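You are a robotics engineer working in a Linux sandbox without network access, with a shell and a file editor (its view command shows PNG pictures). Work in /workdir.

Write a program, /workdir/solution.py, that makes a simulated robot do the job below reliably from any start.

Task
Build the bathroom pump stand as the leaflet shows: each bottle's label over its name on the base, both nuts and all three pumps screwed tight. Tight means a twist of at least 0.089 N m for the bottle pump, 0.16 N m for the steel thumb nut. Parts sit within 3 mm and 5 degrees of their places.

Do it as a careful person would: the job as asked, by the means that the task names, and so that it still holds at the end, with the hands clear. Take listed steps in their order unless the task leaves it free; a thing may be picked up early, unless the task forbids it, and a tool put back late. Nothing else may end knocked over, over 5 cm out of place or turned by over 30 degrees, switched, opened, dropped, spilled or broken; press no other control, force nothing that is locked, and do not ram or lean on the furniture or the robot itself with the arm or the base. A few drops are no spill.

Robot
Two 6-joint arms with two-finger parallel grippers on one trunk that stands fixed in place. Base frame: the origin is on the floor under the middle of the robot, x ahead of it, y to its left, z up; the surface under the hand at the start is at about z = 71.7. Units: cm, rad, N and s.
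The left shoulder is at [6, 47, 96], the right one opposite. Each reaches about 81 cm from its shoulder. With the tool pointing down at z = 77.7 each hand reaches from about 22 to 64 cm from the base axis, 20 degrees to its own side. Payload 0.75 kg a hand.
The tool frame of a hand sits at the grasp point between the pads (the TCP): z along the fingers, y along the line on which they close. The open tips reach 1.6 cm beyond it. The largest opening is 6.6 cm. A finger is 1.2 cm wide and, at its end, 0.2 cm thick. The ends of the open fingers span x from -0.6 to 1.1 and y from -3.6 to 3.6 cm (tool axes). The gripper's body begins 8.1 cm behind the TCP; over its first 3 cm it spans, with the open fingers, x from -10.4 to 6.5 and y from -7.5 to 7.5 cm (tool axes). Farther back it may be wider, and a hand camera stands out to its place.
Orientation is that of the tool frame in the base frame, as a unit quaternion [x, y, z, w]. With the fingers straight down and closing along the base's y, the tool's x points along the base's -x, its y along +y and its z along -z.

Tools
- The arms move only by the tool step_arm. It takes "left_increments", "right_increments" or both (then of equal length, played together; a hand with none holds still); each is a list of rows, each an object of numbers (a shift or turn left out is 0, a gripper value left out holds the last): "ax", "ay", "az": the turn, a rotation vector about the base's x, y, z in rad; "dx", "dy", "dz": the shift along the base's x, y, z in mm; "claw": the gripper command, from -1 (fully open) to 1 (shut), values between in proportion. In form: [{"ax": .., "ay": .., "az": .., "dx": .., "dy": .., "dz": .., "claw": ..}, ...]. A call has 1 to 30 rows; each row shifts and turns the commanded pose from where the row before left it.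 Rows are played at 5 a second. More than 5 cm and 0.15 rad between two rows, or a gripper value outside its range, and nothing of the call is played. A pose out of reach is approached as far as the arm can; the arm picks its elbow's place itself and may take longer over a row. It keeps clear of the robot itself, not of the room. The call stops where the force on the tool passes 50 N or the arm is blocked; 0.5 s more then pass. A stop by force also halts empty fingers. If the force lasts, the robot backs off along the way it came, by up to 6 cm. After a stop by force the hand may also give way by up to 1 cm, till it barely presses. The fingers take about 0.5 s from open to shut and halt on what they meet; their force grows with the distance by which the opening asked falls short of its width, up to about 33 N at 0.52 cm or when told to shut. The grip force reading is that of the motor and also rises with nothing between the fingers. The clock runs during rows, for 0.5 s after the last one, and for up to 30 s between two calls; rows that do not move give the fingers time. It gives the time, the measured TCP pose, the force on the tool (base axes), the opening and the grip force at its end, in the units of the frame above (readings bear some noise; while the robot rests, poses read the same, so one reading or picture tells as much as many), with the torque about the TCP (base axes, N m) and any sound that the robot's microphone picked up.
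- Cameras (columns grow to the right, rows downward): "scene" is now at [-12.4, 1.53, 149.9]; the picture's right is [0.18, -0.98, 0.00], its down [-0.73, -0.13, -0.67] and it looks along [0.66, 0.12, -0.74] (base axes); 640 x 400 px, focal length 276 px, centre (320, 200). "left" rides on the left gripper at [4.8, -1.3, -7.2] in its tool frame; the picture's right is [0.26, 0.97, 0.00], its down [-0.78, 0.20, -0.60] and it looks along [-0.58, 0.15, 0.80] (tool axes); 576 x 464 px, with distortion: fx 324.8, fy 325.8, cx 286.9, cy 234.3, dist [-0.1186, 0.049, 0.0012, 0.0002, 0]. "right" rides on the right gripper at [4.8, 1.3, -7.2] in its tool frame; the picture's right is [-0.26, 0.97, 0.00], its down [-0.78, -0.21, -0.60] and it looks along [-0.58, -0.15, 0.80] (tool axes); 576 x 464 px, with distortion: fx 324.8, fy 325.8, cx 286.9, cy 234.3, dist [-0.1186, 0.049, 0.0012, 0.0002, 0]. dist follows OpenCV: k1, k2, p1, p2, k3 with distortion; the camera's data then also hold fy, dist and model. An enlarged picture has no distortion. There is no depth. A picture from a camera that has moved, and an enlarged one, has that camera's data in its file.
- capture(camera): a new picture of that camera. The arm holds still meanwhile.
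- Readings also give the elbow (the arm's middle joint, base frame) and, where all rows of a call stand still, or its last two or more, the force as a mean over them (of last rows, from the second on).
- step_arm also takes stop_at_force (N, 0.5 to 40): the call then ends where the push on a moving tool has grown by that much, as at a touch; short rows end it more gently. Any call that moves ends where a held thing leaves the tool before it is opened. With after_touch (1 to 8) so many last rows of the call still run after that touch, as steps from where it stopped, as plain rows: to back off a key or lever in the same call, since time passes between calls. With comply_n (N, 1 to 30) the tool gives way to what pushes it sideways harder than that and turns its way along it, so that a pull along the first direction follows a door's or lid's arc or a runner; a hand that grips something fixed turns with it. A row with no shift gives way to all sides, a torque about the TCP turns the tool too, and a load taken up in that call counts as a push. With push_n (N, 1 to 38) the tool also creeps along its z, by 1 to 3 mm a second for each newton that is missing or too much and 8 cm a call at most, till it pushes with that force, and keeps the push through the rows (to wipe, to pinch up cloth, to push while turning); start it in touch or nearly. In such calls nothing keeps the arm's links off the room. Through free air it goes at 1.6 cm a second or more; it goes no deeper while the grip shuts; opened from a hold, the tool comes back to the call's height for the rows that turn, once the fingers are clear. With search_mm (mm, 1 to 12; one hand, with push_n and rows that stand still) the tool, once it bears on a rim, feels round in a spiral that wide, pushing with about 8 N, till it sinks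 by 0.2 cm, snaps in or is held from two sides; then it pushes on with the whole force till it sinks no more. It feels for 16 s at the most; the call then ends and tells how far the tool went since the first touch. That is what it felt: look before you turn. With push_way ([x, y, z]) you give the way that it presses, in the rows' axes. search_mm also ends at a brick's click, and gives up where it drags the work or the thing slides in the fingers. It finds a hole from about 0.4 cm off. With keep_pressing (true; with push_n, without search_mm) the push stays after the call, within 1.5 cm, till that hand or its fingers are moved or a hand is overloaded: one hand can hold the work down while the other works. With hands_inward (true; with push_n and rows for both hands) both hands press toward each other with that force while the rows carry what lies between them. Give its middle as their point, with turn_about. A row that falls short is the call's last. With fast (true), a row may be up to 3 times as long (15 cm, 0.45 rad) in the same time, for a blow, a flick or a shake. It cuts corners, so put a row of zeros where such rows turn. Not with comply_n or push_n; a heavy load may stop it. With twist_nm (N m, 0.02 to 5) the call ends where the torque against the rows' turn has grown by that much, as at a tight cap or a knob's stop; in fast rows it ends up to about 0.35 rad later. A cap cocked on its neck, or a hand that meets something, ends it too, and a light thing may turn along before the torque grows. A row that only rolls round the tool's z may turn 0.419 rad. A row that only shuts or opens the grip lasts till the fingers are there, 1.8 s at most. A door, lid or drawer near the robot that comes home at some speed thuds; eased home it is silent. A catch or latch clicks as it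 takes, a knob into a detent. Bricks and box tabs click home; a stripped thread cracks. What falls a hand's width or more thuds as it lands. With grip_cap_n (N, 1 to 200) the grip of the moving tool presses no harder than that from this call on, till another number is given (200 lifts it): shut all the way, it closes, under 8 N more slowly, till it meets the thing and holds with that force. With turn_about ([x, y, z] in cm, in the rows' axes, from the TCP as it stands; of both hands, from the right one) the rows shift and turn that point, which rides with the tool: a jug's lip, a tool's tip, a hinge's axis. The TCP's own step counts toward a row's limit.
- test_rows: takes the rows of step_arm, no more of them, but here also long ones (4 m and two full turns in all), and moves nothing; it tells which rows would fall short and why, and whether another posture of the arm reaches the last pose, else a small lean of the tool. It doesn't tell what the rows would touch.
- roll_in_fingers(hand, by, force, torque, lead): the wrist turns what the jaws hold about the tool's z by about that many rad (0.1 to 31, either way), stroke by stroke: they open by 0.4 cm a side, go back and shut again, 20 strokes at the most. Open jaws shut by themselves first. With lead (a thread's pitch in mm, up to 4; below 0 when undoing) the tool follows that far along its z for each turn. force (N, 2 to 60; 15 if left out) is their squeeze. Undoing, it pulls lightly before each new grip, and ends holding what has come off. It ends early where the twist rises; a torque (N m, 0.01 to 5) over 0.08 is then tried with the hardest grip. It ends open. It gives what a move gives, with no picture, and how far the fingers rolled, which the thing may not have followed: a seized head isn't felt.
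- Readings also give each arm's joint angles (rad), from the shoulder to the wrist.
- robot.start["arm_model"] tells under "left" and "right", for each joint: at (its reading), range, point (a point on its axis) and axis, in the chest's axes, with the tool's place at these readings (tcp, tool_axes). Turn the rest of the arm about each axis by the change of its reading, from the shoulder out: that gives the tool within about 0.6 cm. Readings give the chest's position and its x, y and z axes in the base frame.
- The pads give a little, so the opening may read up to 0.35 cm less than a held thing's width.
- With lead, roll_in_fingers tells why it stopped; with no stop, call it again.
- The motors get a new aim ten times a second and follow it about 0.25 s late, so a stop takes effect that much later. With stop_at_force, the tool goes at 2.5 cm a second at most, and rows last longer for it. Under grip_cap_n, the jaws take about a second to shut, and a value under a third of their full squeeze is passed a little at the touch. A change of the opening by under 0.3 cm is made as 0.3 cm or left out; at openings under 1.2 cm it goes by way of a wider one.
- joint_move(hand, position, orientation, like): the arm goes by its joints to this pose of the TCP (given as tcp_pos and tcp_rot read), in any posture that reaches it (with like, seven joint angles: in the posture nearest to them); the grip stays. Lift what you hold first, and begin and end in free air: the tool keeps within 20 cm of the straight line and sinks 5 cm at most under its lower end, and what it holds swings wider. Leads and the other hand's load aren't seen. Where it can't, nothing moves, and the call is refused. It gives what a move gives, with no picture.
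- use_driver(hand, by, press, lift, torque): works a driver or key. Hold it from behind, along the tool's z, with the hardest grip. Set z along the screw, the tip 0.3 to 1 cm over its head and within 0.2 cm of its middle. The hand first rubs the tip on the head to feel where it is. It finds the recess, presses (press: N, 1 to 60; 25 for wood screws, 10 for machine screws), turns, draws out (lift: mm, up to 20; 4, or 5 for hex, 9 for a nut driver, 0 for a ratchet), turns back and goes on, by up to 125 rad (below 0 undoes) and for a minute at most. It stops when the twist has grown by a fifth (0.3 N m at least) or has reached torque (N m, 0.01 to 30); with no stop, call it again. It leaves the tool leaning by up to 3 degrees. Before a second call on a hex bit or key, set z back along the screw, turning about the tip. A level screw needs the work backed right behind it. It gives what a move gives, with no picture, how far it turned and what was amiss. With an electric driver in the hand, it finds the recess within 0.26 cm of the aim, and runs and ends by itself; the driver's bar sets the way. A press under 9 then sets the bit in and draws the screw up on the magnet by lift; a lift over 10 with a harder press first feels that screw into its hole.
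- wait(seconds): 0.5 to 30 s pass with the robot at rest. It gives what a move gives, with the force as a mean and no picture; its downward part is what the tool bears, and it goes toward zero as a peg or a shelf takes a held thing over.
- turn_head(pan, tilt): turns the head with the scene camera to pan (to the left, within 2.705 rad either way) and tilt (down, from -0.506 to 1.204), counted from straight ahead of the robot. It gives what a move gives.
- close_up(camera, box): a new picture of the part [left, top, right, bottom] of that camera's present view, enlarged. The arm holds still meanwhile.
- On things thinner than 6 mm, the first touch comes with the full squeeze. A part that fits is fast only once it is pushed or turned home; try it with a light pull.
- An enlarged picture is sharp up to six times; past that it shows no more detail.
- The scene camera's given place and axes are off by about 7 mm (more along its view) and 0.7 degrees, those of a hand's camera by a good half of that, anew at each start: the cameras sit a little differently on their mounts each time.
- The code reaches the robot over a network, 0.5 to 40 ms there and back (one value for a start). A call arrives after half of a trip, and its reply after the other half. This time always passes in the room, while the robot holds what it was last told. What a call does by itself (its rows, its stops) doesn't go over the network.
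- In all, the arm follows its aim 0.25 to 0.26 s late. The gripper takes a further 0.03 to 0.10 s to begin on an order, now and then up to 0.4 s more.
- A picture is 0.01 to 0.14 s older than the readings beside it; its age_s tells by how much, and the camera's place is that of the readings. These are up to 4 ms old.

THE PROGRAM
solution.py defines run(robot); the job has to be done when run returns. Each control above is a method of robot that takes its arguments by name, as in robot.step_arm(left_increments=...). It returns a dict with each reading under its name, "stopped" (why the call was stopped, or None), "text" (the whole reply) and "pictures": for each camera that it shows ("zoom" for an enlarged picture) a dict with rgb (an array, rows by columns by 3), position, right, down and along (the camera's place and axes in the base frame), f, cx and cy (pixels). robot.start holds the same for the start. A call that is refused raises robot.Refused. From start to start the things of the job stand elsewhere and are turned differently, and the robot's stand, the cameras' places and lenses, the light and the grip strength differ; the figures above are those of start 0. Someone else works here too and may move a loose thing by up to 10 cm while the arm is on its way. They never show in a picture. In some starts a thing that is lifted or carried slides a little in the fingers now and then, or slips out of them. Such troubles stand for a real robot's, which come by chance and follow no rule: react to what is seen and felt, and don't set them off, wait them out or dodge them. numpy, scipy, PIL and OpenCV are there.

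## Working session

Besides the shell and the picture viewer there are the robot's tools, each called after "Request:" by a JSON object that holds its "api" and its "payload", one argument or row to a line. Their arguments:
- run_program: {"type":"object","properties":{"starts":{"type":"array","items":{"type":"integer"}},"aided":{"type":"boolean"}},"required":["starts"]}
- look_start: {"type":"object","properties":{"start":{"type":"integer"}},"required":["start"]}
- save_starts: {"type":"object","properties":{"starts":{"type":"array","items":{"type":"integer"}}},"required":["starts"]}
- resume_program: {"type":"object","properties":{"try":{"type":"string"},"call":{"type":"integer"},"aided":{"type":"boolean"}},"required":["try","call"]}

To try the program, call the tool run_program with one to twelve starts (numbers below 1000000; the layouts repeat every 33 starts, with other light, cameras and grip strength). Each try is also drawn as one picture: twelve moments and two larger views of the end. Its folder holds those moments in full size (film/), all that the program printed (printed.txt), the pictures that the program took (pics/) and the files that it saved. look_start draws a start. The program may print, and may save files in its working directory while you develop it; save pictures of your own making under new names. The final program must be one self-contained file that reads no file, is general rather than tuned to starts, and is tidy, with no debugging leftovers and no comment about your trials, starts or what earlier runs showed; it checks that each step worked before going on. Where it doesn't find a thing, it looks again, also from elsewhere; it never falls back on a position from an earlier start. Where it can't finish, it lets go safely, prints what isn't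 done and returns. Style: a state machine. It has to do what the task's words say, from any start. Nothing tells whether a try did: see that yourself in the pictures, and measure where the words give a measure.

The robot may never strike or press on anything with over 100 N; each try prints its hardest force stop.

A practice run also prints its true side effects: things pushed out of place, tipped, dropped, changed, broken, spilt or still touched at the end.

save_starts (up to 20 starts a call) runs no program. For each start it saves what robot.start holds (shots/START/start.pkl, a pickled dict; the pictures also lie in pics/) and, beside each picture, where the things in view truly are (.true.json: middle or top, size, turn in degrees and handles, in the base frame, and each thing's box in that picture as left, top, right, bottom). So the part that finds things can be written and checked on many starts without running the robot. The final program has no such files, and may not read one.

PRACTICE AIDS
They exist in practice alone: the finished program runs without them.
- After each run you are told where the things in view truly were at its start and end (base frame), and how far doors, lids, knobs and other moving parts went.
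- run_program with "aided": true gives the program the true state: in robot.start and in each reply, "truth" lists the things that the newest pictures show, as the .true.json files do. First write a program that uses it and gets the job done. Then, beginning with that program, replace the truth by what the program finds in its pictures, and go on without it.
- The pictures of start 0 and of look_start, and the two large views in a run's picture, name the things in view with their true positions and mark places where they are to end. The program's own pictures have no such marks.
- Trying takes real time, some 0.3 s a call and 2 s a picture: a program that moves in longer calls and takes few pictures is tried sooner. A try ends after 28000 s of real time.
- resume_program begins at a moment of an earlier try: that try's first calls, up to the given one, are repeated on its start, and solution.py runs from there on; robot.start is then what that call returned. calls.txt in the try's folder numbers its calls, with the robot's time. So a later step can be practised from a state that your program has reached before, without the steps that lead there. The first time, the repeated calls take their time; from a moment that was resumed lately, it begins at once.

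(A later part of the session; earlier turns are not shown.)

```bash
cd /workdir && sed -n 1,330p src/i_job.py
```

```text
# ---------------------------------------------------------------------------------------------
# The job, as a state machine
# ---------------------------------------------------------------------------------------------

State = enum.Enum("State", "START CALIBRATE REVIEW CHOOSE EXPLORE EXAMINE SHOVE GRASP CARRY SEAT SET_DOWN "
                           "RELEASE GRIP LIFT TURN RECOVER PUT_BACK INSPECT GIVE_UP FINISH END")

# A narrow place on a part's way into the stand: the z of the part's end that has to enter it, and
# the heights over the slot at which the part is aimed, to which it is led, and below which it is in.
Gate = collections.namedtuple("Gate", "end above into within")
GATES = {"bottle": [Gate(0, 2.3, 0.5, 1.05), Gate(0, 1.0, -0.3, 0.45)],
         "plate": [Gate(0, 2.75, 1.5, 2.0), Gate(0, 2.0, 0.8, 1.3), Gate(0, 1.0, -0.3, 0.45)],
         "nut": [Gate(0, 1.2, -0.1, 0.5)],
         "pump": [Gate(TUBE_END, 10.9, 9.3, 9.85), Gate(TUBE_END, 9.2, 7.6, 8.2), Gate(-2.2, 3.3, 1.7, 2.3),
                  Gate(0, 1.2, -0.3, 0.45)]}
LEEWAYS = {"bottle": np.array([0.02, 0.02, 0.2, 0.03, 0.03, 0.012]),
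           "plate": np.array([0.02, 0.02, 0.2, 0.02, 0.02, 0.004]),
           "nut": np.array([0.02, 0.02, 0.15, 0.03, 0.03, 0.04]),
           "pump": np.array([0.03, 0.03, 0.2, 0.015, 0.015, 0.02]),
           "holder": np.array([0.1, 0.1, 0.15, 0.012, 0.012, 0.03])}

# A thread: the z of its seat, its pitch, the turn that it takes at least, the twist that counts as
# tight and the one that is aimed at, and how far the hand bears down so that the stand doesn't turn
# along; the height, width, force and directions of the grip.
Thread = collections.namedtuple("Thread", "seat pitch run tight aim bearing height width force closings")
THREADS = {"nut": Thread(NUT_SEAT, 0.1, 34.0, 0.16, 0.26, 0.9, 2.05, 2 * NUT_RADIUS, 200, np.arange(24) * PI / 12),
           "pump": Thread(PUMP_SEAT, 0.4, 10.5, 0.089, 0.18, 0.5, 2.35, 2 * COLLAR_RADIUS, 21, (-PI / 2, PI / 2))}
# A pump is tight after two full turns and the lead; it turns idly at first if its thread hasn't caught.
SPOUT_LEAD, IDLE_TURN = 0.03, 0.28
# How often a pump may be set on anew; a lift in which it catches counts threefold.
LIFTS = 7


def anywhere(_):
    return True


def first(results):
    return next(filter(None, results), None)


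class Job:
    """Each state is a method that does one step, checks it, and gives the next state; a fault leads to RECOVER."""

    def __init__(self, robot):
        self.rig = Rig(robot)
        self.world = World(self.rig.arms[0].shoulder[2])
        self.planner = Planner(self.rig.arms, self.world)
        self.driver = Driver(self.rig, self.planner)
        self.eyes = Eyes(self.rig, self.world, self.driver)
        self.thing = self.pick = self.place = self.aside = self.stand_at_grip = None
        self.span, self.offset = (0, 0), EYE
        self.tries = collections.Counter()
        self.calibrated = self.given_up = False

    def run(self, state=State.START):
        while state is not State.END:
            self.tries[state] += 1
            try:
                state = getattr(self, state.name.lower())()
            except Exception as trouble:
                print(f"{state.name.lower()}: {trouble}")
                if state in (State.GRASP, State.CARRY, State.SEAT, State.SET_DOWN) and self.place:
                    self.planner.mishaps.append(self.pick if state is State.GRASP else self.place)
                state = State.RECOVER if self.tries[State.RECOVER] < 80 else State.FINISH

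    def start(self):
        """Takes the arms out of the scene camera's sight."""
        for arm in self.rig.arms:
            self.driver.park(arm)
        self.eyes.turn_head(0.95 if self.tries[State.START] % 2 else 1.05)
        return State.CALIBRATE if self.tries[State.START] < 5 else State.GIVE_UP

    def calibrate(self):
        world = self.world
        self.eyes.first_survey()
        for _ in range(4):
            if world.base.pose is None:
                self.eyes.explore(world.base)
        self.calibrated = world.base.pose is not None and self.eyes.calibrate()
        return State.REVIEW if self.calibrated else State.START

    def review(self):
        self.eyes.review()
        return State.CHOOSE

    def choose(self):
        """Picks what to do next, keeping to the leaflet's order."""
        world = self.world
        step = next(([t for t in step if not t.done] for step in world.steps if not all(t.done for t in step)), [])
        if self.given_up or not step:
            step = [world.holder] if world.holder_away else []
        if not step:
            return State.FINISH if self.given_up else State.INSPECT
        lost = [t for t in [world.base] + step + [world.holder] + world.parts if t.pose is None]
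        curious = lost and self.tries[State.EXPLORE] < (20 if world.holder in lost else 8)
        if world.base in lost or curious and lost[0] not in world.nuts + world.pumps:
            return self._seek(lost[0])
        if self.tries[State.CHOOSE] > 250:
            return State.GIVE_UP
        self.thing = next((t for t in step if t.slot is not None), None)
        if self.thing:
            return State.GRIP
        strangers = [t for t in world.loose + [world.holder] if t.solid and not t.examined]
        if strangers and not self.given_up:
            hands = [arm.tool[:3, 3] for arm in self.rig.arms]
            self.thing = min(strangers, key=lambda t: norm(hands - t.pose[:3, 3], axis=1).min())
            return State.EXAMINE
        if curious:
            return self._seek(lost[self.tries[State.EXPLORE] % len(lost)])
        if step[0] in world.bottles:
            state = self._sort_bottles(step) or self._place_base() or self._make_room()
            if state:
                return state
        known = sorted((t for t in step if t.solid), key=lambda t: norm(t.pose[:3, 3] - world.base.pose[:3, 3]))
        for bold in (False, True):
            state = first(self._fetch(thing, bold=bold) for thing in known) or self._clear_for(known, bold)
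            if state:
                return state
        if len(known) < len(step):
            return self._seek(lost[0])
        self.tries[State.CHOOSE, known[0]] += 1
        if self.tries[State.CHOOSE, known[0]] > 2:
            return State.GIVE_UP
        for arm in self.rig.arms:
            self.driver.park(arm)
        self.eyes.refute(known[0])
        return State.REVIEW

    def _seek(self, thing):
        self.thing = thing
        return State.EXPLORE if self.tries[State.EXPLORE] < 45 else State.GIVE_UP

    def _sort_bottles(self, bottles):
        """Tells the loose bottles apart by their colours, once all are found."""
        for bottle in bottles:
            if bottle.pose is None:
                return self._seek(bottle)
        for bottle, found in zip(bottles, sorted((dict(vars(b)) for b in bottles), key=lambda b: b["warmth"])):
            vars(bottle).update(found, name=bottle.name)
        return None

    def _place_base(self):
        """Plans to move the empty base if it stands awkwardly."""
        world = self.world
        if world.mounted or self.tries[State.SHOVE] > 2 or self.planner.awkwardness(world.base.pose) < 1:
            return None
        visits = self.planner.slide()
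        if visits:
            self.pick, self.place = visits
        return visits and State.SHOVE

    def _make_room(self):
        """Takes away the small parts that the growing stand would put out of reach."""
        world = self.world
        for thing in world.nuts + world.pumps:
            near = thing in world.loose and thing.solid.gap(world.base.solid, 14) < 14
            if near and not self._stays_in_reach(thing, thing.pose):
                state = self._fetch(thing, functools.partial(self._stays_in_reach, thing)) or self._clear_for([thing])
                if state:
                    return state
        return None

    def _stays_in_reach(self, thing, where):
        others = [t for t in self.world.loose + [self.world.holder] if t is not thing]
        with self.world.supposing([(thing, where)], others, finished=thing in self.world.nuts + self.world.pumps):
            return self.planner.can_take(thing)

    def _fetch(self, thing, aside=None, bold=False):
        """Plans to bring a thing to its slot, or to a place that aside accepts; gives the state to go on with."""
        if thing.moves > 7:
            return None
        if not thing.front_known:
            aside = aside or (lambda where: where[2, 2] > 0.9)
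        route = self.planner.route(thing, aside=aside, bold=bold)
        if route:
            self.thing, self.aside, (self.pick, self.place) = thing, aside, route
        return route and State.GRASP

    def _clear_for(self, things, bold=False, depth=2):
        """Plans to move something that keeps the hands from one of these things."""
        def frees(thing, blocker, others, where):
            with self.world.supposing([(blocker, where)], others):
                free = self.planner.can_take(thing)
            return free and self._stays_in_reach(blocker, where)

        stuck = []
        for thing in things:
            blockers = self.planner.blockers(thing)
            for blocker in blockers:
                others = [t for t in blockers if t is not blocker]
                state = self._fetch(blocker, functools.partial(frees, thing, blocker, others), bold)
                if state:
                    return state
            stuck += [t for t in blockers if t not in stuck + things]
        return self._clear_for(stuck, bold, depth - 1) if stuck and depth else None

    def explore(self):
        """Seeks a lost thing: by turns with the arms out of the scene camera's sight, and with a hand."""
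        if self.tries[State.EXPLORE] % 9 == 0:
            self.eyes.refuted.clear()
            return State.RECOVER
        self.eyes.explore(self.thing)
        return State.CHOOSE

    def examine(self):
        thing, world = self.thing, self.world
        self.eyes.examine(thing)
        if thing.pose is None:
            raise Mishap(f"the {thing.kind.name} isn't where it was thought")
        slot = world.slot_at(thing, thing.pose) if thing in world.parts else None
        if slot is not None:
            world.mount(thing, slot)
        return State.CHOOSE

    def shove(self):
        """Slides the empty base, which is too heavy to lift, to a better place; it is then sought anew."""
        world, (arm, grasp, _, _, opening, way, *_) = self.world, self.pick
        self.driver.get_clear(arm)
        arm.set_opening(opening)
        self.driver.travel(arm, arm.solve(pose(way[-1]) @ world.base.pose @ grasp.tool))
        self.eyes.see_stand(arm, world.base.pose @ pose(grasp.tool[:3, 3]))
        self.driver.reach(arm, world.base.pose @ grasp.tool, way)
        for other in [t for t in world.loose + [world.holder] if t.solid and t.solid.gap(world.base.solid, 7) < 7]:
            other.examined = False
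        arm.set_opening(0, grip_cap_n=200)
        if abs(arm.opening - grasp.width) > 0.4:
            raise Mishap("the fingers didn't close on the base")
        held, aim, leeway = inv(arm.tool) @ world.base.pose, shift(z=0.6) @ self.place.where, LEEWAYS["holder"]
        lag = difference(aim, arm.press(held, aim, leeway)) * (1, 1, 0, 0, 0, 1)
        world.move(world.base, levelled(arm.press(held, nudged(aim, lag / max(1, norm(lag) / 2)), leeway)))
        arm.relax()
        arm.set_opening(self.place.opening)
        self.driver.pass_through(arm, arm.tool, self.place.empty_way)
        self.driver.park(arm)
        world.base.lose()
        return State.REVIEW

    def grasp(self):
        thing, (arm, grasp, _, _, opening, empty_way, loaded_way, _) = self.thing, self.pick
        self.driver.get_clear(arm)
        arm.set_opening(opening)
        self.driver.travel(arm, arm.solve(pose(empty_way[-1]) @ thing.pose @ grasp.tool))
        view = self.eyes.hand(arm, thing.solid.points)
        if not self.eyes.adjust(thing, [view], (0.25, 0.25, 0.06, 0.015, 0.015, 0.03)):
            self.tries[State.GRASP, thing] += 1
            if self.tries[State.GRASP, thing] % 3:
                thing.doubt()
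                raise Mishap(f"the {thing.name} isn't where it was")
        if thing is self.world.holder and self.world.holder_home is None:
            self.world.holder_home = thing.pose
        thing.moves += 1
        for other in [t for t in self.world.loose if t.solid.gap(thing.solid, 1.5) < 1.5]:
            other.examined = False
        self.driver.reach(arm, thing.pose @ grasp.tool, empty_way)
        self._take_hold()
        height = arm.tool[2, 3] + loaded_way[-1][2]
        self.driver.pass_through(arm, arm.tool, loaded_way)
        stuck = self.world.on_stand(thing.pose) and arm.tool[2, 3] < height - 1.2
        if stuck:
            self.place = self.pick._replace(where=thing.pose)
        return State.SET_DOWN if stuck else State.CARRY

    def _take_hold(self):
        thing, arm, grasp = self.thing, self.pick.arm, self.pick.grasp
        held = grasp._replace(tool=inv(thing.pose) @ arm.tool)
        arm.set_opening(0, grip_cap_n=200)
        if not -0.45 < arm.opening - grasp.width < 0.25 or arm.opening < 0.08:
            arm.set_opening(self.pick.opening)
            raise Mishap(f"the fingers didn't close on the {thing.name}")
        arm.load = Load(thing, held, self.world.body(thing), thing.pose)

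    def _replan(self, arm):
        """Looks at the load, and plans its place anew if it sits otherwise than planned; tells if it did."""
        self.eyes.see_load(arm)
        if self.place and norm(difference(arm.load.grasp.tool, self.place.grasp.tool) * (1, 1, 1, 5, 5, 5)) < 0.6:
            return False
        route = (self.planner.route(self.thing, arm, self.aside, bold=True)
                 or self.planner.route(self.thing, arm, anywhere, bold=True))
        if not route:
            raise Mishap(f"there is no place for the {self.thing.name}")
        self.place = route[1]
        return True

    def carry(self):
        arm = self.pick.arm
        self._replan(arm)
        where, way = self.place.where, self.place.loaded_way
        for grasp in (arm.load.grasp, self.place.grasp):
            q = arm.solve(pose(way[-1]) @ where @ grasp.tool)
            if q is not None:
                break
        self.driver.travel(arm, q)
        if self._replan(arm):
            return State.CARRY
        return State.SET_DOWN if self.place.slot is None or self.thing is self.world.holder else State.SEAT

    def set_down(self):
        arm, where, leeway = self.place.arm, self.place.where, LEEWAYS["holder"]
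        held = inv(arm.load.grasp.tool)
        self.driver.pass_through(arm, where @ inv(held), self.place.loaded_way[:1])
        arm.steer(held, shift(z=0.5) @ where, leeway, 0.4, 3)
        if arm.press(held, shift(z=-0.1) @ where, leeway)[2, 3] > where[2, 3] + 0.6:
            raise Mishap(f"the {self.thing.name} doesn't reach the table")
        return State.RELEASE

    def seat(self):
        """Leads the part through one narrow place after another; where it hangs, lifts it and aims anew."""
        arm, gates, misses, aimed = self.place.arm, GATES[self.thing.kind.name], 0, False
        self.offset = EYE
        self.eyes.see_stand(arm, self.place.where)
        if not self._is_in_bottle(arm):
            self.driver.pass_through(arm, self._slot() @ arm.load.grasp.tool, self.place.loaded_way[:1])
        while self._height() > gates[-1].within:
            gate = next(gate for gate in gates if self._height() > gate.within)
            if not aimed:
                self._aim(gate)
            aimed = (self._lower(gate.end, gate.into) < gate.within
                     or misses % 3 == 2 and self._feel_in() < gate.within)
            if aimed and self._is_beside(gate):
                self.driver.pass_through(arm, arm.tool, [UP * (gate.above - self._height())])
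                aimed = False
            if not aimed:
                misses += 1
                self._lower(gate.end, gate.above + 0.6)
                arm.take_stock()
                if misses > (3 if self._is_in_bottle(arm) else 11):
                    raise Mishap(f"the {self.thing.name} doesn't go in")
```

```bash
cd /workdir && sed -n 330,600p src/i_job.py
```

```text
                    raise Mishap(f"the {self.thing.name} doesn't go in")
                self.offset = pose(put(turn_z(2.4 * misses), (0.12 * (misses > 2), 0, 0)))
        if self._height() > 0.2 and self.thing not in self.world.pumps:
            self._lower(0, gates[-1].into)
        return State.RELEASE

    def _slot(self):
        return self.world.base.pose @ self.offset @ self.place.slot

    def _height(self):
        """How high the part in the hand is over its slot."""
        arm = self.place.arm
        return (arm.tool @ inv(arm.load.grasp.tool))[2, 3] - self._slot()[2, 3]

    def _is_beside(self, gate):
        """Tells whether the part's end has slid down outside this narrow place."""
        arm, end = self.place.arm, (0, 0, gate.end)
        return norm((put(arm.tool @ inv(arm.load.grasp.tool), end) - put(self._slot(), end))[:2]) > 0.85

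    def _aim(self, gate):
        arm, aim = self.place.arm, shift(z=gate.end + gate.above)
        self.eyes.see_load(arm)
        self.eyes.see_stand(arm, self._slot() @ aim)
        held = inv(arm.load.grasp.tool) @ shift(z=gate.end)
        arm.steer(held, self._slot() @ aim, LEEWAYS[self.thing.kind.name], 0.08, 5)

    def _lower(self, end, height):
        arm, leeway = self.place.arm, LEEWAYS[self.thing.kind.name]
        arm.press(inv(arm.load.grasp.tool) @ shift(z=end), self._slot() @ shift(z=end + height), leeway)
        return self._height()

    def _feel_in(self):
        """Lets the hand feel round for the opening under a light push."""
        arm = self.place.arm
        self.rig.call("step_arm", **{arm.side + "_increments": [{"dx": 0.0}] * 2}, push_n=5, search_mm=3,
                      push_way=[0, 0, -1])
        arm.forget_command(-UP)
        return self._height()

    def release(self):
        """Lets go, draws back, and sees whether the thing stays where it was put."""
        thing, world, arm = self.thing, self.world, self.place.arm
        mounts = self.place.slot is not None and thing is not world.holder
        world.move(thing, world.base.pose @ self.place.slot if mounts else self.place.where)
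        if mounts and thing in world.pumps:
            thing.set_pose(pose(thing.pose[:3, 3], levelled(arm.tool @ inv(arm.load.grasp.tool))[:3, :3]))
        for other in [thing] + (world.riders() if thing is world.holder else []):
            other.doubt()
        arm.load, thing.twisted = None, 0.0
        arm.relax()
        arm.set_opening(self.place.opening)
        self.driver.pass_through(arm, arm.tool, self.place.empty_way)
        if not (mounts and self._still_mounted(arm)):
            return State.EXAMINE
        return State.REVIEW if thing.done else State.GRIP

    def _still_mounted(self, arm):
        """Looks at the part on the stand and notes how it sits; tells whether it is in its place."""
        seen = self.eyes.see_mounted(arm, self.thing)
        slot = None if seen is None else self.world.slot_at(self.thing, seen)
        if slot is None:
            self.thing.doubt()
            return False
        self.world.mount(self.thing, slot)
        self.thing.set_pose(pose(seen[:3, 3], self.thing.pose[:3, :3]))
        return True

    def _turns_to_front(self):
        """The turns that would aim the spout of a pump that has to be set on anew; else nothing."""
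        thing = self.thing
        turn = wrap(heading(thing.slot[:3, 0]) - SPOUT_LEAD)
        free = self.tries[State.LIFT, thing] < LIFTS and not thing.twisted
        amiss = free and abs(turn) > 0.04 + 0.006 * self.tries[thing]
        if thing in self.world.pumps and (amiss or is_perched(thing.slot)):
            return [turn, turn - 2 * PI * np.sign(turn)]
        return []

    def grip(self):
        """Brings the open fingers down round a nut or a pump's collar."""
        thing, turns = self.thing, self._turns_to_front()
        found = self.planner.stroke(thing, THREADS[thing.kind.name], turns or [2 * PI], 1.6 if turns else 0)
        self.tries[thing] += 1
        if not found or self.tries[thing] > 40:
            self.tries[State.LIFT, thing] = LIFTS
            return State.GRIP if turns and self.tries[thing] < 40 else State.GIVE_UP
        self.place, self.span = found
        arm, grasp, way = self.place.arm, self.place.grasp, self.place.empty_way
        self.driver.get_clear(arm)
        if abs(arm.opening - self.place.opening) > 0.3:
            arm.set_opening(self.place.opening)
        self.driver.travel(arm, arm.solve(pose(way[-1]) @ thing.pose @ grasp.tool))
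        if not self._still_mounted(arm):
            raise Mishap(f"the {thing.name} isn't on its thread")
        if norm(difference(self.place.slot, thing.slot)[3:]) > 0.2 or bool(turns) != bool(self._turns_to_front()):
            return State.GRIP
        if not turns and (arm.idle_torque is None or not thing.twisted):
            arm.feel_idling()
        self.place = self.place._replace(where=pose(thing.pose[:3, 3], self.place.where[:3, :3]))
        self.stand_at_grip = self.eyes.stand_seen
        self.driver.reach(arm, self.place.where @ grasp.tool, way)
        return State.LIFT if turns else State.TURN

    def lift(self):
        """Lifts a pump's collar off its neck and turns it so that the spout will end at the front."""
        thing, world, arm, turns = self.thing, self.world, self.place.arm, np.array(self._turns_to_front())
        angles, seen = np.clip(turns, *self.span), inv(world.base.pose) @ thing.pose
        angle = angles[(np.abs(turns - angles) + 0.1 * np.abs(turns)).argmin()]
        neck = np.array([min(world.pockets, key=lambda pocket: abs(pocket - thing.slot[0, 3])), 0.0])
        neck += -0.1 * unit(thing.slot[:2, 2]) if is_perched(thing.slot) else 0.6 * (seen[:2, 3] - neck)
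        slot = shift(*neck, PUMP_SEAT + PUMP_TRAVEL) @ turn_z(heading(thing.slot[:3, 0]))
        self.tries[State.LIFT, thing] += 3
        self.pick = self.place = self.place._replace(slot=slot)
        self._take_hold()
        thing.doubt()
        self.offset, held, eased = EYE, inv(arm.load.grasp.tool), 0.0
        while self._lower(0, 1.7) < 0.9 and eased < 0.3:
            arm.twist(held, -0.12)
            eased += 0.12
            self.place = self.place._replace(slot=slot @ turn_z(eased))
        self.eyes.see_stand(arm, self._slot())
        if self._height() < 0.9 or not eased and norm(difference(self.eyes.stand_seen, self.stand_at_grip)) > 0.4:
            self._lower(0, 0)
            return State.RELEASE
        self.tries[State.LIFT, thing] -= 2
        arm.take_stock()
        arm.twist(held, angle + eased)
        self.place = self.place._replace(slot=slot @ turn_z(-angle), where=self._slot() @ turn_z(-angle))
        return State.SEAT

    def turn(self):
        """One stroke: grips, turns clockwise as far as the wrist goes or till it is tight, and lets go."""
        thing, thread, arm = self.thing, THREADS[self.thing.kind.name], self.place.arm
        held, leeway, forth = inv(self.place.grasp.tool), LEEWAYS["nut"], self.span[1]
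        if thing in self.world.pumps and not thing.twisted:
            forth += self._wind_back(held)
        arm.set_opening(0, grip_cap_n=200 if thing.twisted > 1.6 * thread.run else thread.force)
        if abs(arm.opening - thread.width) > 0.35:
            thing.doubt()
            raise Mishap(f"the fingers didn't close on the {thing.name}")
        depth = (0.2 if thing.twisted < thread.run / 2 else 0.05) + thread.pitch * forth / (2 * PI)
        arm.press(held, shift(z=-depth) @ arm.tool @ held, leeway)
        angle, stopped = self._screw(held, forth)
        sunk = min(thing.slot[2, 3] - thread.seat, thread.pitch * angle / (2 * PI))
        self.world.mount(thing, shift(z=-sunk) @ thing.slot @ turn_z(-angle))
        arm.relax()
        arm.set_opening(self.place.opening)
        goes_on = thing in self.world.nuts and not stopped and thing.twisted < 1.4 * thread.run
        if goes_on and self.eyes.stand_stays(self.stand_at_grip):
            arm.twist(held, -angle)
            arm.take_stock()
            self.place = self.place._replace(where=shift(z=-sunk) @ self.place.where)
            arm.steer(held @ shift(z=1), self.place.where @ shift(z=1), leeway, 0.1, 3)
            return State.TURN
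        self.driver.withdraw(arm)
        if not self._still_mounted(arm):
            raise Mishap(f"the {thing.name} has left its thread")
        thing.tight = thing.tight and thing.slot[2, 3] - thread.seat < (0.45 if thing.twisted > thread.run else 0.3)
        if thing.twisted > 3 * thread.run and not thing.tight:
            return State.GIVE_UP
        return State.REVIEW if thing.tight else State.GRIP

    def _wind_back(self, held):
        """Turns a collar back by its idle turn, in a grip so slack that it slips if the thread has caught."""
        arm, angle = self.place.arm, min(IDLE_TURN, -self.span[0])
        arm.set_opening(0, grip_cap_n=3)
        arm.twist(held, -angle)
        return angle

    def _screw(self, held, room):
        """Turns in ever smaller steps as the seat comes near; gives the turn, and whether the part has stopped."""
        thing, thread, arm = self.thing, THREADS[self.thing.kind.name], self.place.arm
        twists, angle, bearing = [0.0] * 6, 0.0, False
        while room - angle > 0.05:
            if thing.twisted > thread.run + 1 and not bearing:
                arm.bear_down(thread.bearing)
                bearing = True
            step = min(room - angle, 0.07 if twists[-1] > 0.08 else np.clip(thread.run - thing.twisted, 0.2, 1.2))
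            twists.append(arm.twist(held, step) - arm.idle_torque)
            angle, thing.twisted = angle + step, thing.twisted + step
            reached = min(twists[-2:]) > thread.aim or twists[-1] > thread.aim + 0.06
            if reached or min(twists[-6:]) > 0.1 or arm.opening < thread.width - 0.35:
                self.tries[State.TURN, thing] += 1
                margin = 0.05 / self.tries[State.TURN, thing]
                thing.tight = reached or np.mean(sorted(twists)[-3:]) > thread.tight + margin
                return angle, True
        return angle, False

    def recover(self):
        """After a mishap: tries again with what is held, or puts it down; takes empty hands out of the way."""
        for arm in self.rig.arms:
            if arm.holds and self._is_in_bottle(arm):
                return State.RELEASE
            if arm.holds:
                self.tries[self.thing, self.thing.moves] += 1
                tries = self.tries[self.thing, self.thing.moves]
                if tries < 3:
                    self.driver.get_clear(arm)
                    self.world.move(self.thing, arm.tool @ inv(arm.load.grasp.tool))
                    self.eyes.review()
                    self.place, self.aside = None, self.aside or (anywhere if tries > 1 else None)
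                    if self.world.base.solid and (tries == 1 or self.thing is not self.world.plate):
                        return State.CARRY
                if tries < 6:
                    return State.PUT_BACK
            if arm.load:
                arm.load = None
                self.thing.lose()
            if arm.opening < FULL_OPENING - 0.3 and self.rig.reply[arm.side + "_grip_force"] > 5:
                arm.set_opening(arm.opening + 1.2)
        if self.tries[State.RECOVER] > 60:
            return State.FINISH
        for arm in self.rig.arms:
            self.driver.park(arm)
        return State.REVIEW if self.calibrated else State.START

    def _is_in_bottle(self, arm):
        aimed = self.thing in self.world.pumps and self.place and self.place.slot is not None and self.world.base.solid
        return aimed and self.world.on_stand(arm.tool @ inv(arm.load.grasp.tool)) and self._height() < 2.3

    def put_back(self):
        """Takes the hand back to where it gripped, and as far down as its load allows."""
        arm, way = self.pick.arm, self.pick.loaded_way
        where = self.pick.where @ self.pick.grasp.tool @ inv(arm.load.grasp.tool)
        sag = arm.load.body.at(self.pick.where).low[2] - arm.load.body.at(where).low[2]
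        self.place = self.pick._replace(where=shift(z=max(sag, 0)) @ where, slot=None)
        tool = self.place.where @ arm.load.grasp.tool
        self.driver.travel(arm, arm.solve(pose(way[-1]) @ tool))
        self.driver.pass_through(arm, tool, [way[0], 0.1 * UP])
        return State.RELEASE

    def inspect(self):
        """With the hands clear, sees whether every part is still in its place."""
        for arm in self.rig.arms:
            self.driver.park(arm)
        self.eyes.review()
        for thing in self.eyes.misplaced() if self.world.base.solid else []:
            self.tries[State.INSPECT, thing] += 1
            if self.tries[State.INSPECT, thing] < 2:
                thing.doubt()
        finished = all(t.done for t in self.world.parts) and not self.world.holder_away
        return State.FINISH if finished else State.CHOOSE

    def give_up(self):
        if self.given_up or not self.calibrated:
            return State.FINISH
        self.given_up = True
        return State.CHOOSE

    def finish(self):
        for arm in self.rig.arms:
                self.driver.park(arm)
        undone = [f"the {t.name} isn't {'in place' if t.slot is None else 'tight'}"
                  for t in self.world.parts if not t.done]
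        if self.world.holder_away:
            undone.append("the holder isn't back in its place")
        print("Not done: " + "; ".join(undone) if undone else "The pump stand is built.")
        return State.END


def run(robot):
    Job(robot).run()
```

```bash
cd /workdir && cat src/e_arm.py
```

```text
# ---------------------------------------------------------------------------------------------
# The arms
# ---------------------------------------------------------------------------------------------

UPPER_ARM, FOREARM, HAND_LENGTH = np.array([5.955, 0.0, 30.0]), 30.0, 19.976
JOINT_LOW = np.array([-1.6, -1.3, 0.4, -2.8, 0.22, -2.95])
JOINT_HIGH = np.array([1.9, 1.19, 2.8, 2.8, 2.12, 2.95])
# How far each joint gives way to the weight on it, and how far friction keeps it behind its command.
SAG = np.array([0.0, 0.0093, 0.014, 0.04, 0.03, 0.0])
FRICTION = np.array([0.0045, 0.0025, 0.002, 0.001, 0.0, 0.005])
FRICTION_BY_WEIGHT = np.array([0.0, 0.0057, 0.006, 0.012, 0.0, 0.0])
FLEX = rad([0.0, 0.08, 0.33, 1.0, 0.6, 0.0])
# An arm's errors: its joints' offsets, its camera's place, its mounting, and how much it flexes.
ERROR_SPREAD = np.r_[0.02, 0.012, 0.012, 0.05, 0.05, 0.05, 0.3, 0.3, 0.6, 0.005, 0.005, 0.005,
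                     0.4, 0.4, 0.3, 0.005, 0.005, 0.3]
FULL_OPENING = 6.6


def weight_on_joints(q):
    """How strongly the arm's own weight turns each joint."""
    pitch = q[1] + q[2]
    s, c = np.sin(pitch), np.cos(pitch)
    elbow = s + 0.2 * (s * np.cos(q[4]) + c * np.cos(q[3]) * np.sin(q[4]))
    return np.array([0, 1.35 * np.sin(q[1] + 0.196) + elbow, elbow, -0.2 * s * np.sin(q[3]) * np.sin(q[4]),
                     0.2 * (c * np.sin(q[4]) + s * np.cos(q[3]) * np.cos(q[4])), 0])


class Kinematics:
    """One arm's geometry, and the errors between its readings and where it truly is."""

    def __init__(self, side, start):
        self.side, self.sign = side, -1 if side == "left" else 1
        self.shoulder = np.round(start["chest position"], 1) + (6, -47 * self.sign, 0)
        self.mount = inv(self.tool_reading(start)) @ camera_pose(start["pictures"][side])
        self.set_errors(np.zeros(len(ERROR_SPREAD)))

    def set_errors(self, errors):
        self.errors = errors
        self.root = pose(self.shoulder) @ from_vector(np.r_[errors[12:17], 0])
        self.camera_mount = self.mount @ from_vector(errors[6:12])

    def tool_reading(self, reply):
        axes = Rotation.from_quat(reply[self.side + "_tcp_rot"]).as_matrix()
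        return pose(reply[self.side + "_tcp_pos"], axes)

    def frames(self, q, root=None):
        """The poses of shoulder, elbow, wrist and tool."""
        upper = (self.root if root is None else root) @ turn_z(self.sign * q[0]) @ turn_y(q[1])
        elbow = upper @ pose(UPPER_ARM) @ turn_y(q[2])
        wrist = elbow @ shift(z=FOREARM) @ turn_z(self.sign * q[3]) @ turn_y(q[4])
        return upper, elbow, wrist, wrist @ turn_z(self.sign * q[5]) @ shift(z=HAND_LENGTH)

    def forward(self, q):
        return self.frames(q)[3]

    def nominal(self, reading):
        """The tool's pose as the robot itself reckons it."""
        return self.frames(reading, pose(self.shoulder))[3]

    def jacobian(self, q):
        """The tool's nudge for a turn of each joint."""
        upper, elbow, wrist, tool = self.frames(q)
        axes = np.array([self.sign * UP, upper[:3, 1], elbow[:3, 1], self.sign * elbow[:3, 2], wrist[:3, 1],
                         self.sign * wrist[:3, 2]])
        places = np.array([m[:3, 3] for m in (upper, upper, elbow, wrist, wrist, wrist)])
        return np.c_[np.cross(axes, tool[:3, 3] - places), axes].T

    def joint_reading(self, reply):
        """The joint angles that agree best with all readings of a reply."""
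        q = np.delete(reply[self.side + "_joint angles"], 2)
        trust = np.array([0.05, 0.05, 0.05, 0.6, 0.6, 0.6])
        slope = trust[:, None] * self.jacobian(q)
        gap = trust * difference(self.tool_reading(reply), self.nominal(q))
        return q + np.linalg.solve(slope.T @ slope + np.eye(6), slope.T @ gap)

    def inverse(self, tool):
        """The joint angles for one tool pose or many, elbow up and wrist bent forward; NaN if too far."""
        tool = inv(self.root) @ tool
        x, y, z = np.moveaxis(tool[..., :3, 3] - HAND_LENGTH * tool[..., :3, 2], -1, 0)
        length, bend = norm(UPPER_ARM), np.arctan2(UPPER_ARM[0], UPPER_ARM[2])
        cosine = (x * x + y * y + z * z - length ** 2 - FOREARM ** 2) / (2 * length * FOREARM)
        elbow, waist = np.arccos(np.where(np.abs(cosine) < 1, cosine, np.nan)), np.arctan2(y, x)
        lean = np.arctan2(np.hypot(x, y), z) - np.arctan2(FOREARM * np.sin(elbow), length + FOREARM * cosine)
        cw, sw, cp, sp = (f(angle)[..., None] for angle in (waist, lean + elbow) for f in (np.cos, np.sin))
        outward, w1 = cw * tool[..., 0, :3] + sw * tool[..., 1, :3], cw * tool[..., 1, :3] - sw * tool[..., 0, :3]
        w0, w2 = cp * outward - sp * tool[..., 2, :3], sp * outward + cp * tool[..., 2, :3]
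        return np.stack([self.sign * waist, lean - bend, elbow + bend, self.sign * np.arctan2(w1[..., 2], w0[..., 2]),
                         np.arccos(np.clip(w2[..., 2], -1, 1)), self.sign * np.arctan2(w2[..., 1], -w2[..., 0])], -1)

    def offsets(self, reading):
        return self.errors[:6] + FLEX * (1 + self.errors[17]) * weight_on_joints(reading)

    def true_joints(self, reading):
        return reading + self.offsets(reading)

    def reading_for(self, q):
        return q - self.offsets(q - self.errors[:6])

    def camera(self, q):
        return self.forward(q) @ self.camera_mount

    def slack(self, q):
        """How far each joint is from the end of its range, and the hand's back from the forearm."""
        reading = q - self.errors[:6]
        bend, roll = q[..., 4:5], q[..., 5:]
        folded = 10.4 * np.sin(bend) * -np.cos(roll) - 8.9 * np.cos(bend)
        return np.concatenate([np.minimum(reading - JOINT_LOW, JOINT_HIGH - reading), (12.4 - folded) / 6], -1)

    def strain(self, q, play=0.03):
        """The cost of postures: infinite where a joint has less play left than this."""
        slack = np.nan_to_num(self.slack(q), nan=-1.0)
        cost = (np.clip(1 - slack / 0.25, 0, 1) ** 2 + 40 * np.maximum(0.03 - slack, 0)).sum(-1)
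        return np.where((slack > play).all(-1), cost + np.abs(q) @ (0, 0, 0, 0.2, 0, 0.05), np.inf)

    def solve(self, tool):
        """The true joint angles for a tool pose, or None if they lie beyond the joints' very ends."""
        q = self.inverse(tool)
        return q if (self.slack(q) > -0.04).all() else None


class Mishap(Exception):
    """A step didn't go as planned."""


class Arm(Kinematics):
    """Moves one arm along joint paths, making up for its sag and friction."""

    def __init__(self, rig, side):
        super().__init__(side, rig.reply)
        self.rig, self.load, self.idle_torque = rig, None, None
        self.forget_command()

    @property
    def reading(self):
        return self.joint_reading(self.rig.reply)

    @property
    def q(self):
        return self.true_joints(self.reading)

    @property
    def tool(self):
        return self.forward(self.q)

    @property
    def opening(self):
        return self.rig.reply[self.side + "_gripper_width"]

    @property
    def holds(self):
        return self.load is not None and self.opening > max(0.06, 0.6 * self.load.grasp.width - 0.15)

    @staticmethod
    def command_for(goal, step):
        """The command that brings the joints to rest at this reading, at the end of this step."""
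        weight = weight_on_joints(goal)
        lead = np.sign(step) * (np.abs(step) > 2e-4) * (FRICTION + FRICTION_BY_WEIGHT * np.abs(weight))
        return goal - SAG * weight + lead

    def forget_command(self, push=(0, 0, 0)):
        """Takes the command from the readings, after the robot has set it by itself while pushing this way."""
        self.goal = self.reading
        self.aim = self.command_for(self.goal, np.linalg.lstsq(self.jacobian(self.goal), np.r_[push, 0, 0, 0])[0])

    def take_stock(self):
        """With nothing touching the hand, learns from where the joints rest where the command stands."""
        lag, self.goal = self.goal - self.reading, self.reading
        distance = norm(self.jacobian(self.goal)[:3] @ lag)
        self.aim = self.aim - lag / max(1.0, distance / 1.6)
        if distance > 2.4:
            raise Mishap("the hand is held back")

    def rows(self, path, fast=False):
        rows, (longest, widest) = [], (14.0, 0.43) if fast else (4.7, 0.14)
        for q in path:
            goal = self.reading_for(q)
            aim = self.command_for(goal, goal - self.goal)
            change = difference(self.nominal(aim), self.nominal(self.aim))
            count = int(max(norm(change[:3]) / longest, norm(change[3:]) / widest)) + 1
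            tools = [self.nominal(a) for a in np.linspace(self.aim, aim, count + 1)]
            for before, after in zip(tools, tools[1:]):
                numbers = difference(after, before) * (10, 10, 10, 1, 1, 1)
                rows.append(dict(zip(("dx", "dy", "dz", "ax", "ay", "az"), numbers.tolist())))
            self.goal, self.aim = goal, aim
        return rows

    def play(self, rows, **options):
        for first in range(0, len(rows), 30):
            reply = self.rig.call("step_arm", **{self.side + "_increments": rows[first:first + 30]}, **options)
            if reply["stopped"] or "out of reach" in reply["text"]:
                self.forget_command()
                if reply["stopped"] or len(rows) > 1:
                    raise Mishap(reply["stopped"] or "out of reach")

    def follow(self, path, free=True, fast=False, rest=1, **options):
        """Runs through a list of true joint angles; free tells that nothing touches the hand."""
        if fast:
            options["fast"] = True
        self.play(self.rows(path, fast) + [{"dx": 0.0}] * rest, **options)
        if free:
            self.take_stock()

    def sweep(self, a, b, length=4.0, angle=0.13):
        """Joint angles from a (left out) to b, so close that the tool moves little between them."""
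        tools = [self.forward(q) for q in np.linspace(a, b, 5)]
        changes = np.array([difference(m, n) for m, n in zip(tools, tools[1:])])
        count = int(4 * max(norm(changes[:, :3], axis=1).max() / length, norm(changes[:, 3:], axis=1).max() / angle))
        return list(np.linspace(a, b, count + 2)[1:])

    def glide(self, postures):
        """Moves swiftly through these postures, easing off at each."""
        path = []
        for a, b in zip(postures, postures[1:]):
            count = len(self.sweep(a, b, 6.0 if self.load else 8.0, 0.28 if self.load else 0.38)) + 2
            pace = np.minimum(np.minimum(np.arange(count), np.arange(count)[::-1]) + 1, 3)
            path += list(a + np.outer(np.cumsum(pace) / pace.sum(), b - a))
        self.follow(path, fast=True)

    def passable(self, path):
        """Tells for each posture of a path whether it follows smoothly, and strains no joint's range anew."""
        smooth = np.abs(np.diff(path, axis=0, prepend=path[:1])).max(1) < 0.5
        return smooth & (self.slack(path) > np.minimum(self.slack(path[0]), 0) - 0.025).all(1)

    def line(self, a, b, length=1.0):
        """Joint angles that take the tool straight from pose a (left out) to b."""
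        change = difference(b, a)
        count = int(max(norm(change[:3]) / length, norm(change[3:]) / 0.1)) + 1
        path = self.inverse(np.array([nudged(a, change * k / count) for k in range(count + 1)]))
        if not self.passable(path).all():
            raise Mishap("the arm has no straight way to its aim")
        return list(path[1:])

    def fine_step(self, q, held, target, leeway):
        """Joint angles near q that bring the frame held in the hand to its target.

        The waist and the elbow stick and slip, so they are left out where the leeway (a nudge)
        allows it.
        """
        for joints in ([3, 4], [3, 4, 5], [1, 3, 4], [1, 3, 4, 5], [0, 1, 3, 4, 5], list(range(6))):
            result = q.copy()
            for _ in range(3):
                tool = self.forward(result)
                slope = self.jacobian(result)
                slope[:3] += np.cross(slope[3:].T, tool[:3, :3] @ held[:3, 3]).T
                miss = difference(target, tool @ held)
                result[joints] += np.linalg.lstsq(slope[:, joints] / leeway[:, None], miss / leeway)[0]
            if (np.abs(difference(target, self.forward(result) @ held)) < leeway).all():
                break
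        if np.abs(result - q).max() > 0.5:
            raise Mishap("the arm has no way to its aim")
        return result

    def steer(self, held, target, leeway, tolerance, tries):
        """In free air, corrects the arm till the held frame is sideways within the tolerance; gives its miss."""
        miss, stalled = difference(target, self.tool @ held), 0.0
        for _ in range(tries):
            if norm(miss[:2]) < tolerance and (np.abs(miss[2:]) < leeway[2:]).all():
                break
            step = self.fine_step(self.q, held, target, leeway) - self.q
            step[4] *= 0.5 if abs(step[4]) < 0.006 else 1
            self.follow(self.sweep(self.q, self.q + step, 1.2))
            miss = difference(target, self.tool @ held)
            stalled += miss[:3]
            if norm(stalled) > 2.4:
                raise Mishap("the hand is held back")
        return miss

    def press(self, held, target, leeway, length=0.4):
        """Leads the held frame toward a target that it may not get to; gives where it got."""
        path = [self.true_joints(self.goal)]
        start = self.forward(path[0]) @ held
        change = difference(target, start)
        for share in np.linspace(0, 1, int(norm(change[:3]) / 2.5) + 2)[1:]:
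            path += self.sweep(path[-1], self.fine_step(path[-1], held, nudged(start, share * change), leeway), length)
        self.follow(path[1:], free=False)
        return self.tool @ held

    def bear_down(self, depth):
        """Presses straight down, by leading each joint as far as it would give way to such a force."""
        start = self.true_joints(self.goal)
        rise = self.jacobian(start)[2]
        self.follow(self.sweep(start, start - depth * SAG * rise / (SAG @ rise ** 2), 0.4), free=False)

    def relax(self):
        """Stops pressing, so that the hand won't jump when it lets go."""
        self.goal = self.reading
        self.follow([self.q], free=False, rest=0)

    def set_opening(self, width, **options):
        self.play([{"claw": float(np.clip(1 - 2 * width / FULL_OPENING, -1, 1))}], **options)

    def twist(self, held, angle):
        """Turns the held frame clockwise about its z axis; gives the torque that then acts against it."""
        q = self.true_joints(self.goal)
        start = self.forward(q) @ held
        targets = np.array([start @ turn_z(-step) for step in np.linspace(0, angle, int(abs(angle) / 0.41) + 2)[1:]])
        path = self.inverse(targets @ inv(held))
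        if not (self.slack(path) > -0.07).all():
            raise Mishap("the hand can't turn that far")
        if abs(held[2, 2]) > 0.998:
            leeway = np.array([0.01, 0.01, 0.1, 0.06, 0.06, 0.01])
            path = [self.fine_step(np.r_[q[:3], exact[3:]], held, target, leeway)
                    for exact, target in zip(path, targets)]
        self.follow(path, free=False, fast=True, rest=0)
        return -np.dot(self.rig.reply[self.side + "_wrist_torque"], self.tool_reading(self.rig.reply)[:3, 2])

    def feel_idling(self):
        """In free air, learns the torque that the wrist reads from its own friction."""
        way = max((1, -1), key=lambda w: self.slack(self.q + (0, 0, 0, 0, 0, 0.4 * w * self.sign))[5:].min())
        self.idle_torque = np.mean([abs(self.twist(turn_x(PI), way * angle)) for angle in [0.1] * 4 + [-0.1] * 4])

    def parts(self, q, opening):
        """The solids of fingers, palm and forearm."""
        _, elbow, _, tool = self.frames(q)
        return [fingers_solid(round(opening, 1)).at(tool), PALM.at(tool), FOREARM_SOLID.at(elbow)]


class Rig:
    """The robot, its last readings and its two arms."""

    def __init__(self, robot):
        self.robot, self.reply = robot, robot.start
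        self.arms = [Arm(self, "left"), Arm(self, "right")]

    def call(self, name, **arguments):
        reply = getattr(self.robot, name)(**arguments)
        if "left_tcp_pos" in reply:
            self.reply = reply
        return reply


class Calibration:
    """Finds the errors of both arms, and the base's pose, from hand-camera sights of the base."""

    BASE_SPREAD = np.array([1.5, 1.5, 1.5, 0.03])
    SIGHT_FLOOR = np.diag(np.square([0.03, 0.03, 0.03, 0.0015, 0.0015, 0.0015]))

    def __init__(self, arms, base):
        self.arms, self.first_base, self.base = list(arms), base, base
        self.sights, self.state = [], np.zeros(4 + 2 * len(ERROR_SPREAD))

    def sight(self, arm, reading, view, fit):
        """A fit as the base's pose in the camera, with the matrix that weighs its error."""
        axes = np.kron(np.eye(2), fit.pose[:3, :3])
        covariance = 4 * np.linalg.inv(axes.T @ fit.information @ axes + 0.1 * np.eye(6)) + self.SIGHT_FLOOR
        weight = np.linalg.cholesky(np.linalg.inv(covariance)).T
        return arm, reading, inv(view.camera) @ fit.pose, weight

    def _adopt(self, state):
        x, y, z, yaw = state[:4] * self.BASE_SPREAD
        self.state, self.base = state, nudged(self.first_base, np.array([x, y, z, 0, 0, yaw]))
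        for arm, errors in zip(self.arms, state[4:].reshape(2, -1)):
            arm.set_errors(errors * ERROR_SPREAD)

    def misfits(self):
        return np.array([weight @ to_vector(inv(arm.camera(arm.true_joints(reading)) @ seen) @ self.base)
                         for arm, reading, seen, weight in self.sights])

    def update(self):
        def residuals(state):
            self._adopt(state)
            misfits = self.misfits()
            return np.r_[(misfits / (1 + (misfits ** 2).sum(1, keepdims=True) / 16) ** 0.4).ravel(), state]

        self._adopt(least_squares(residuals, self.state, method="lm", xtol=1e-4, ftol=1e-4).x)
```

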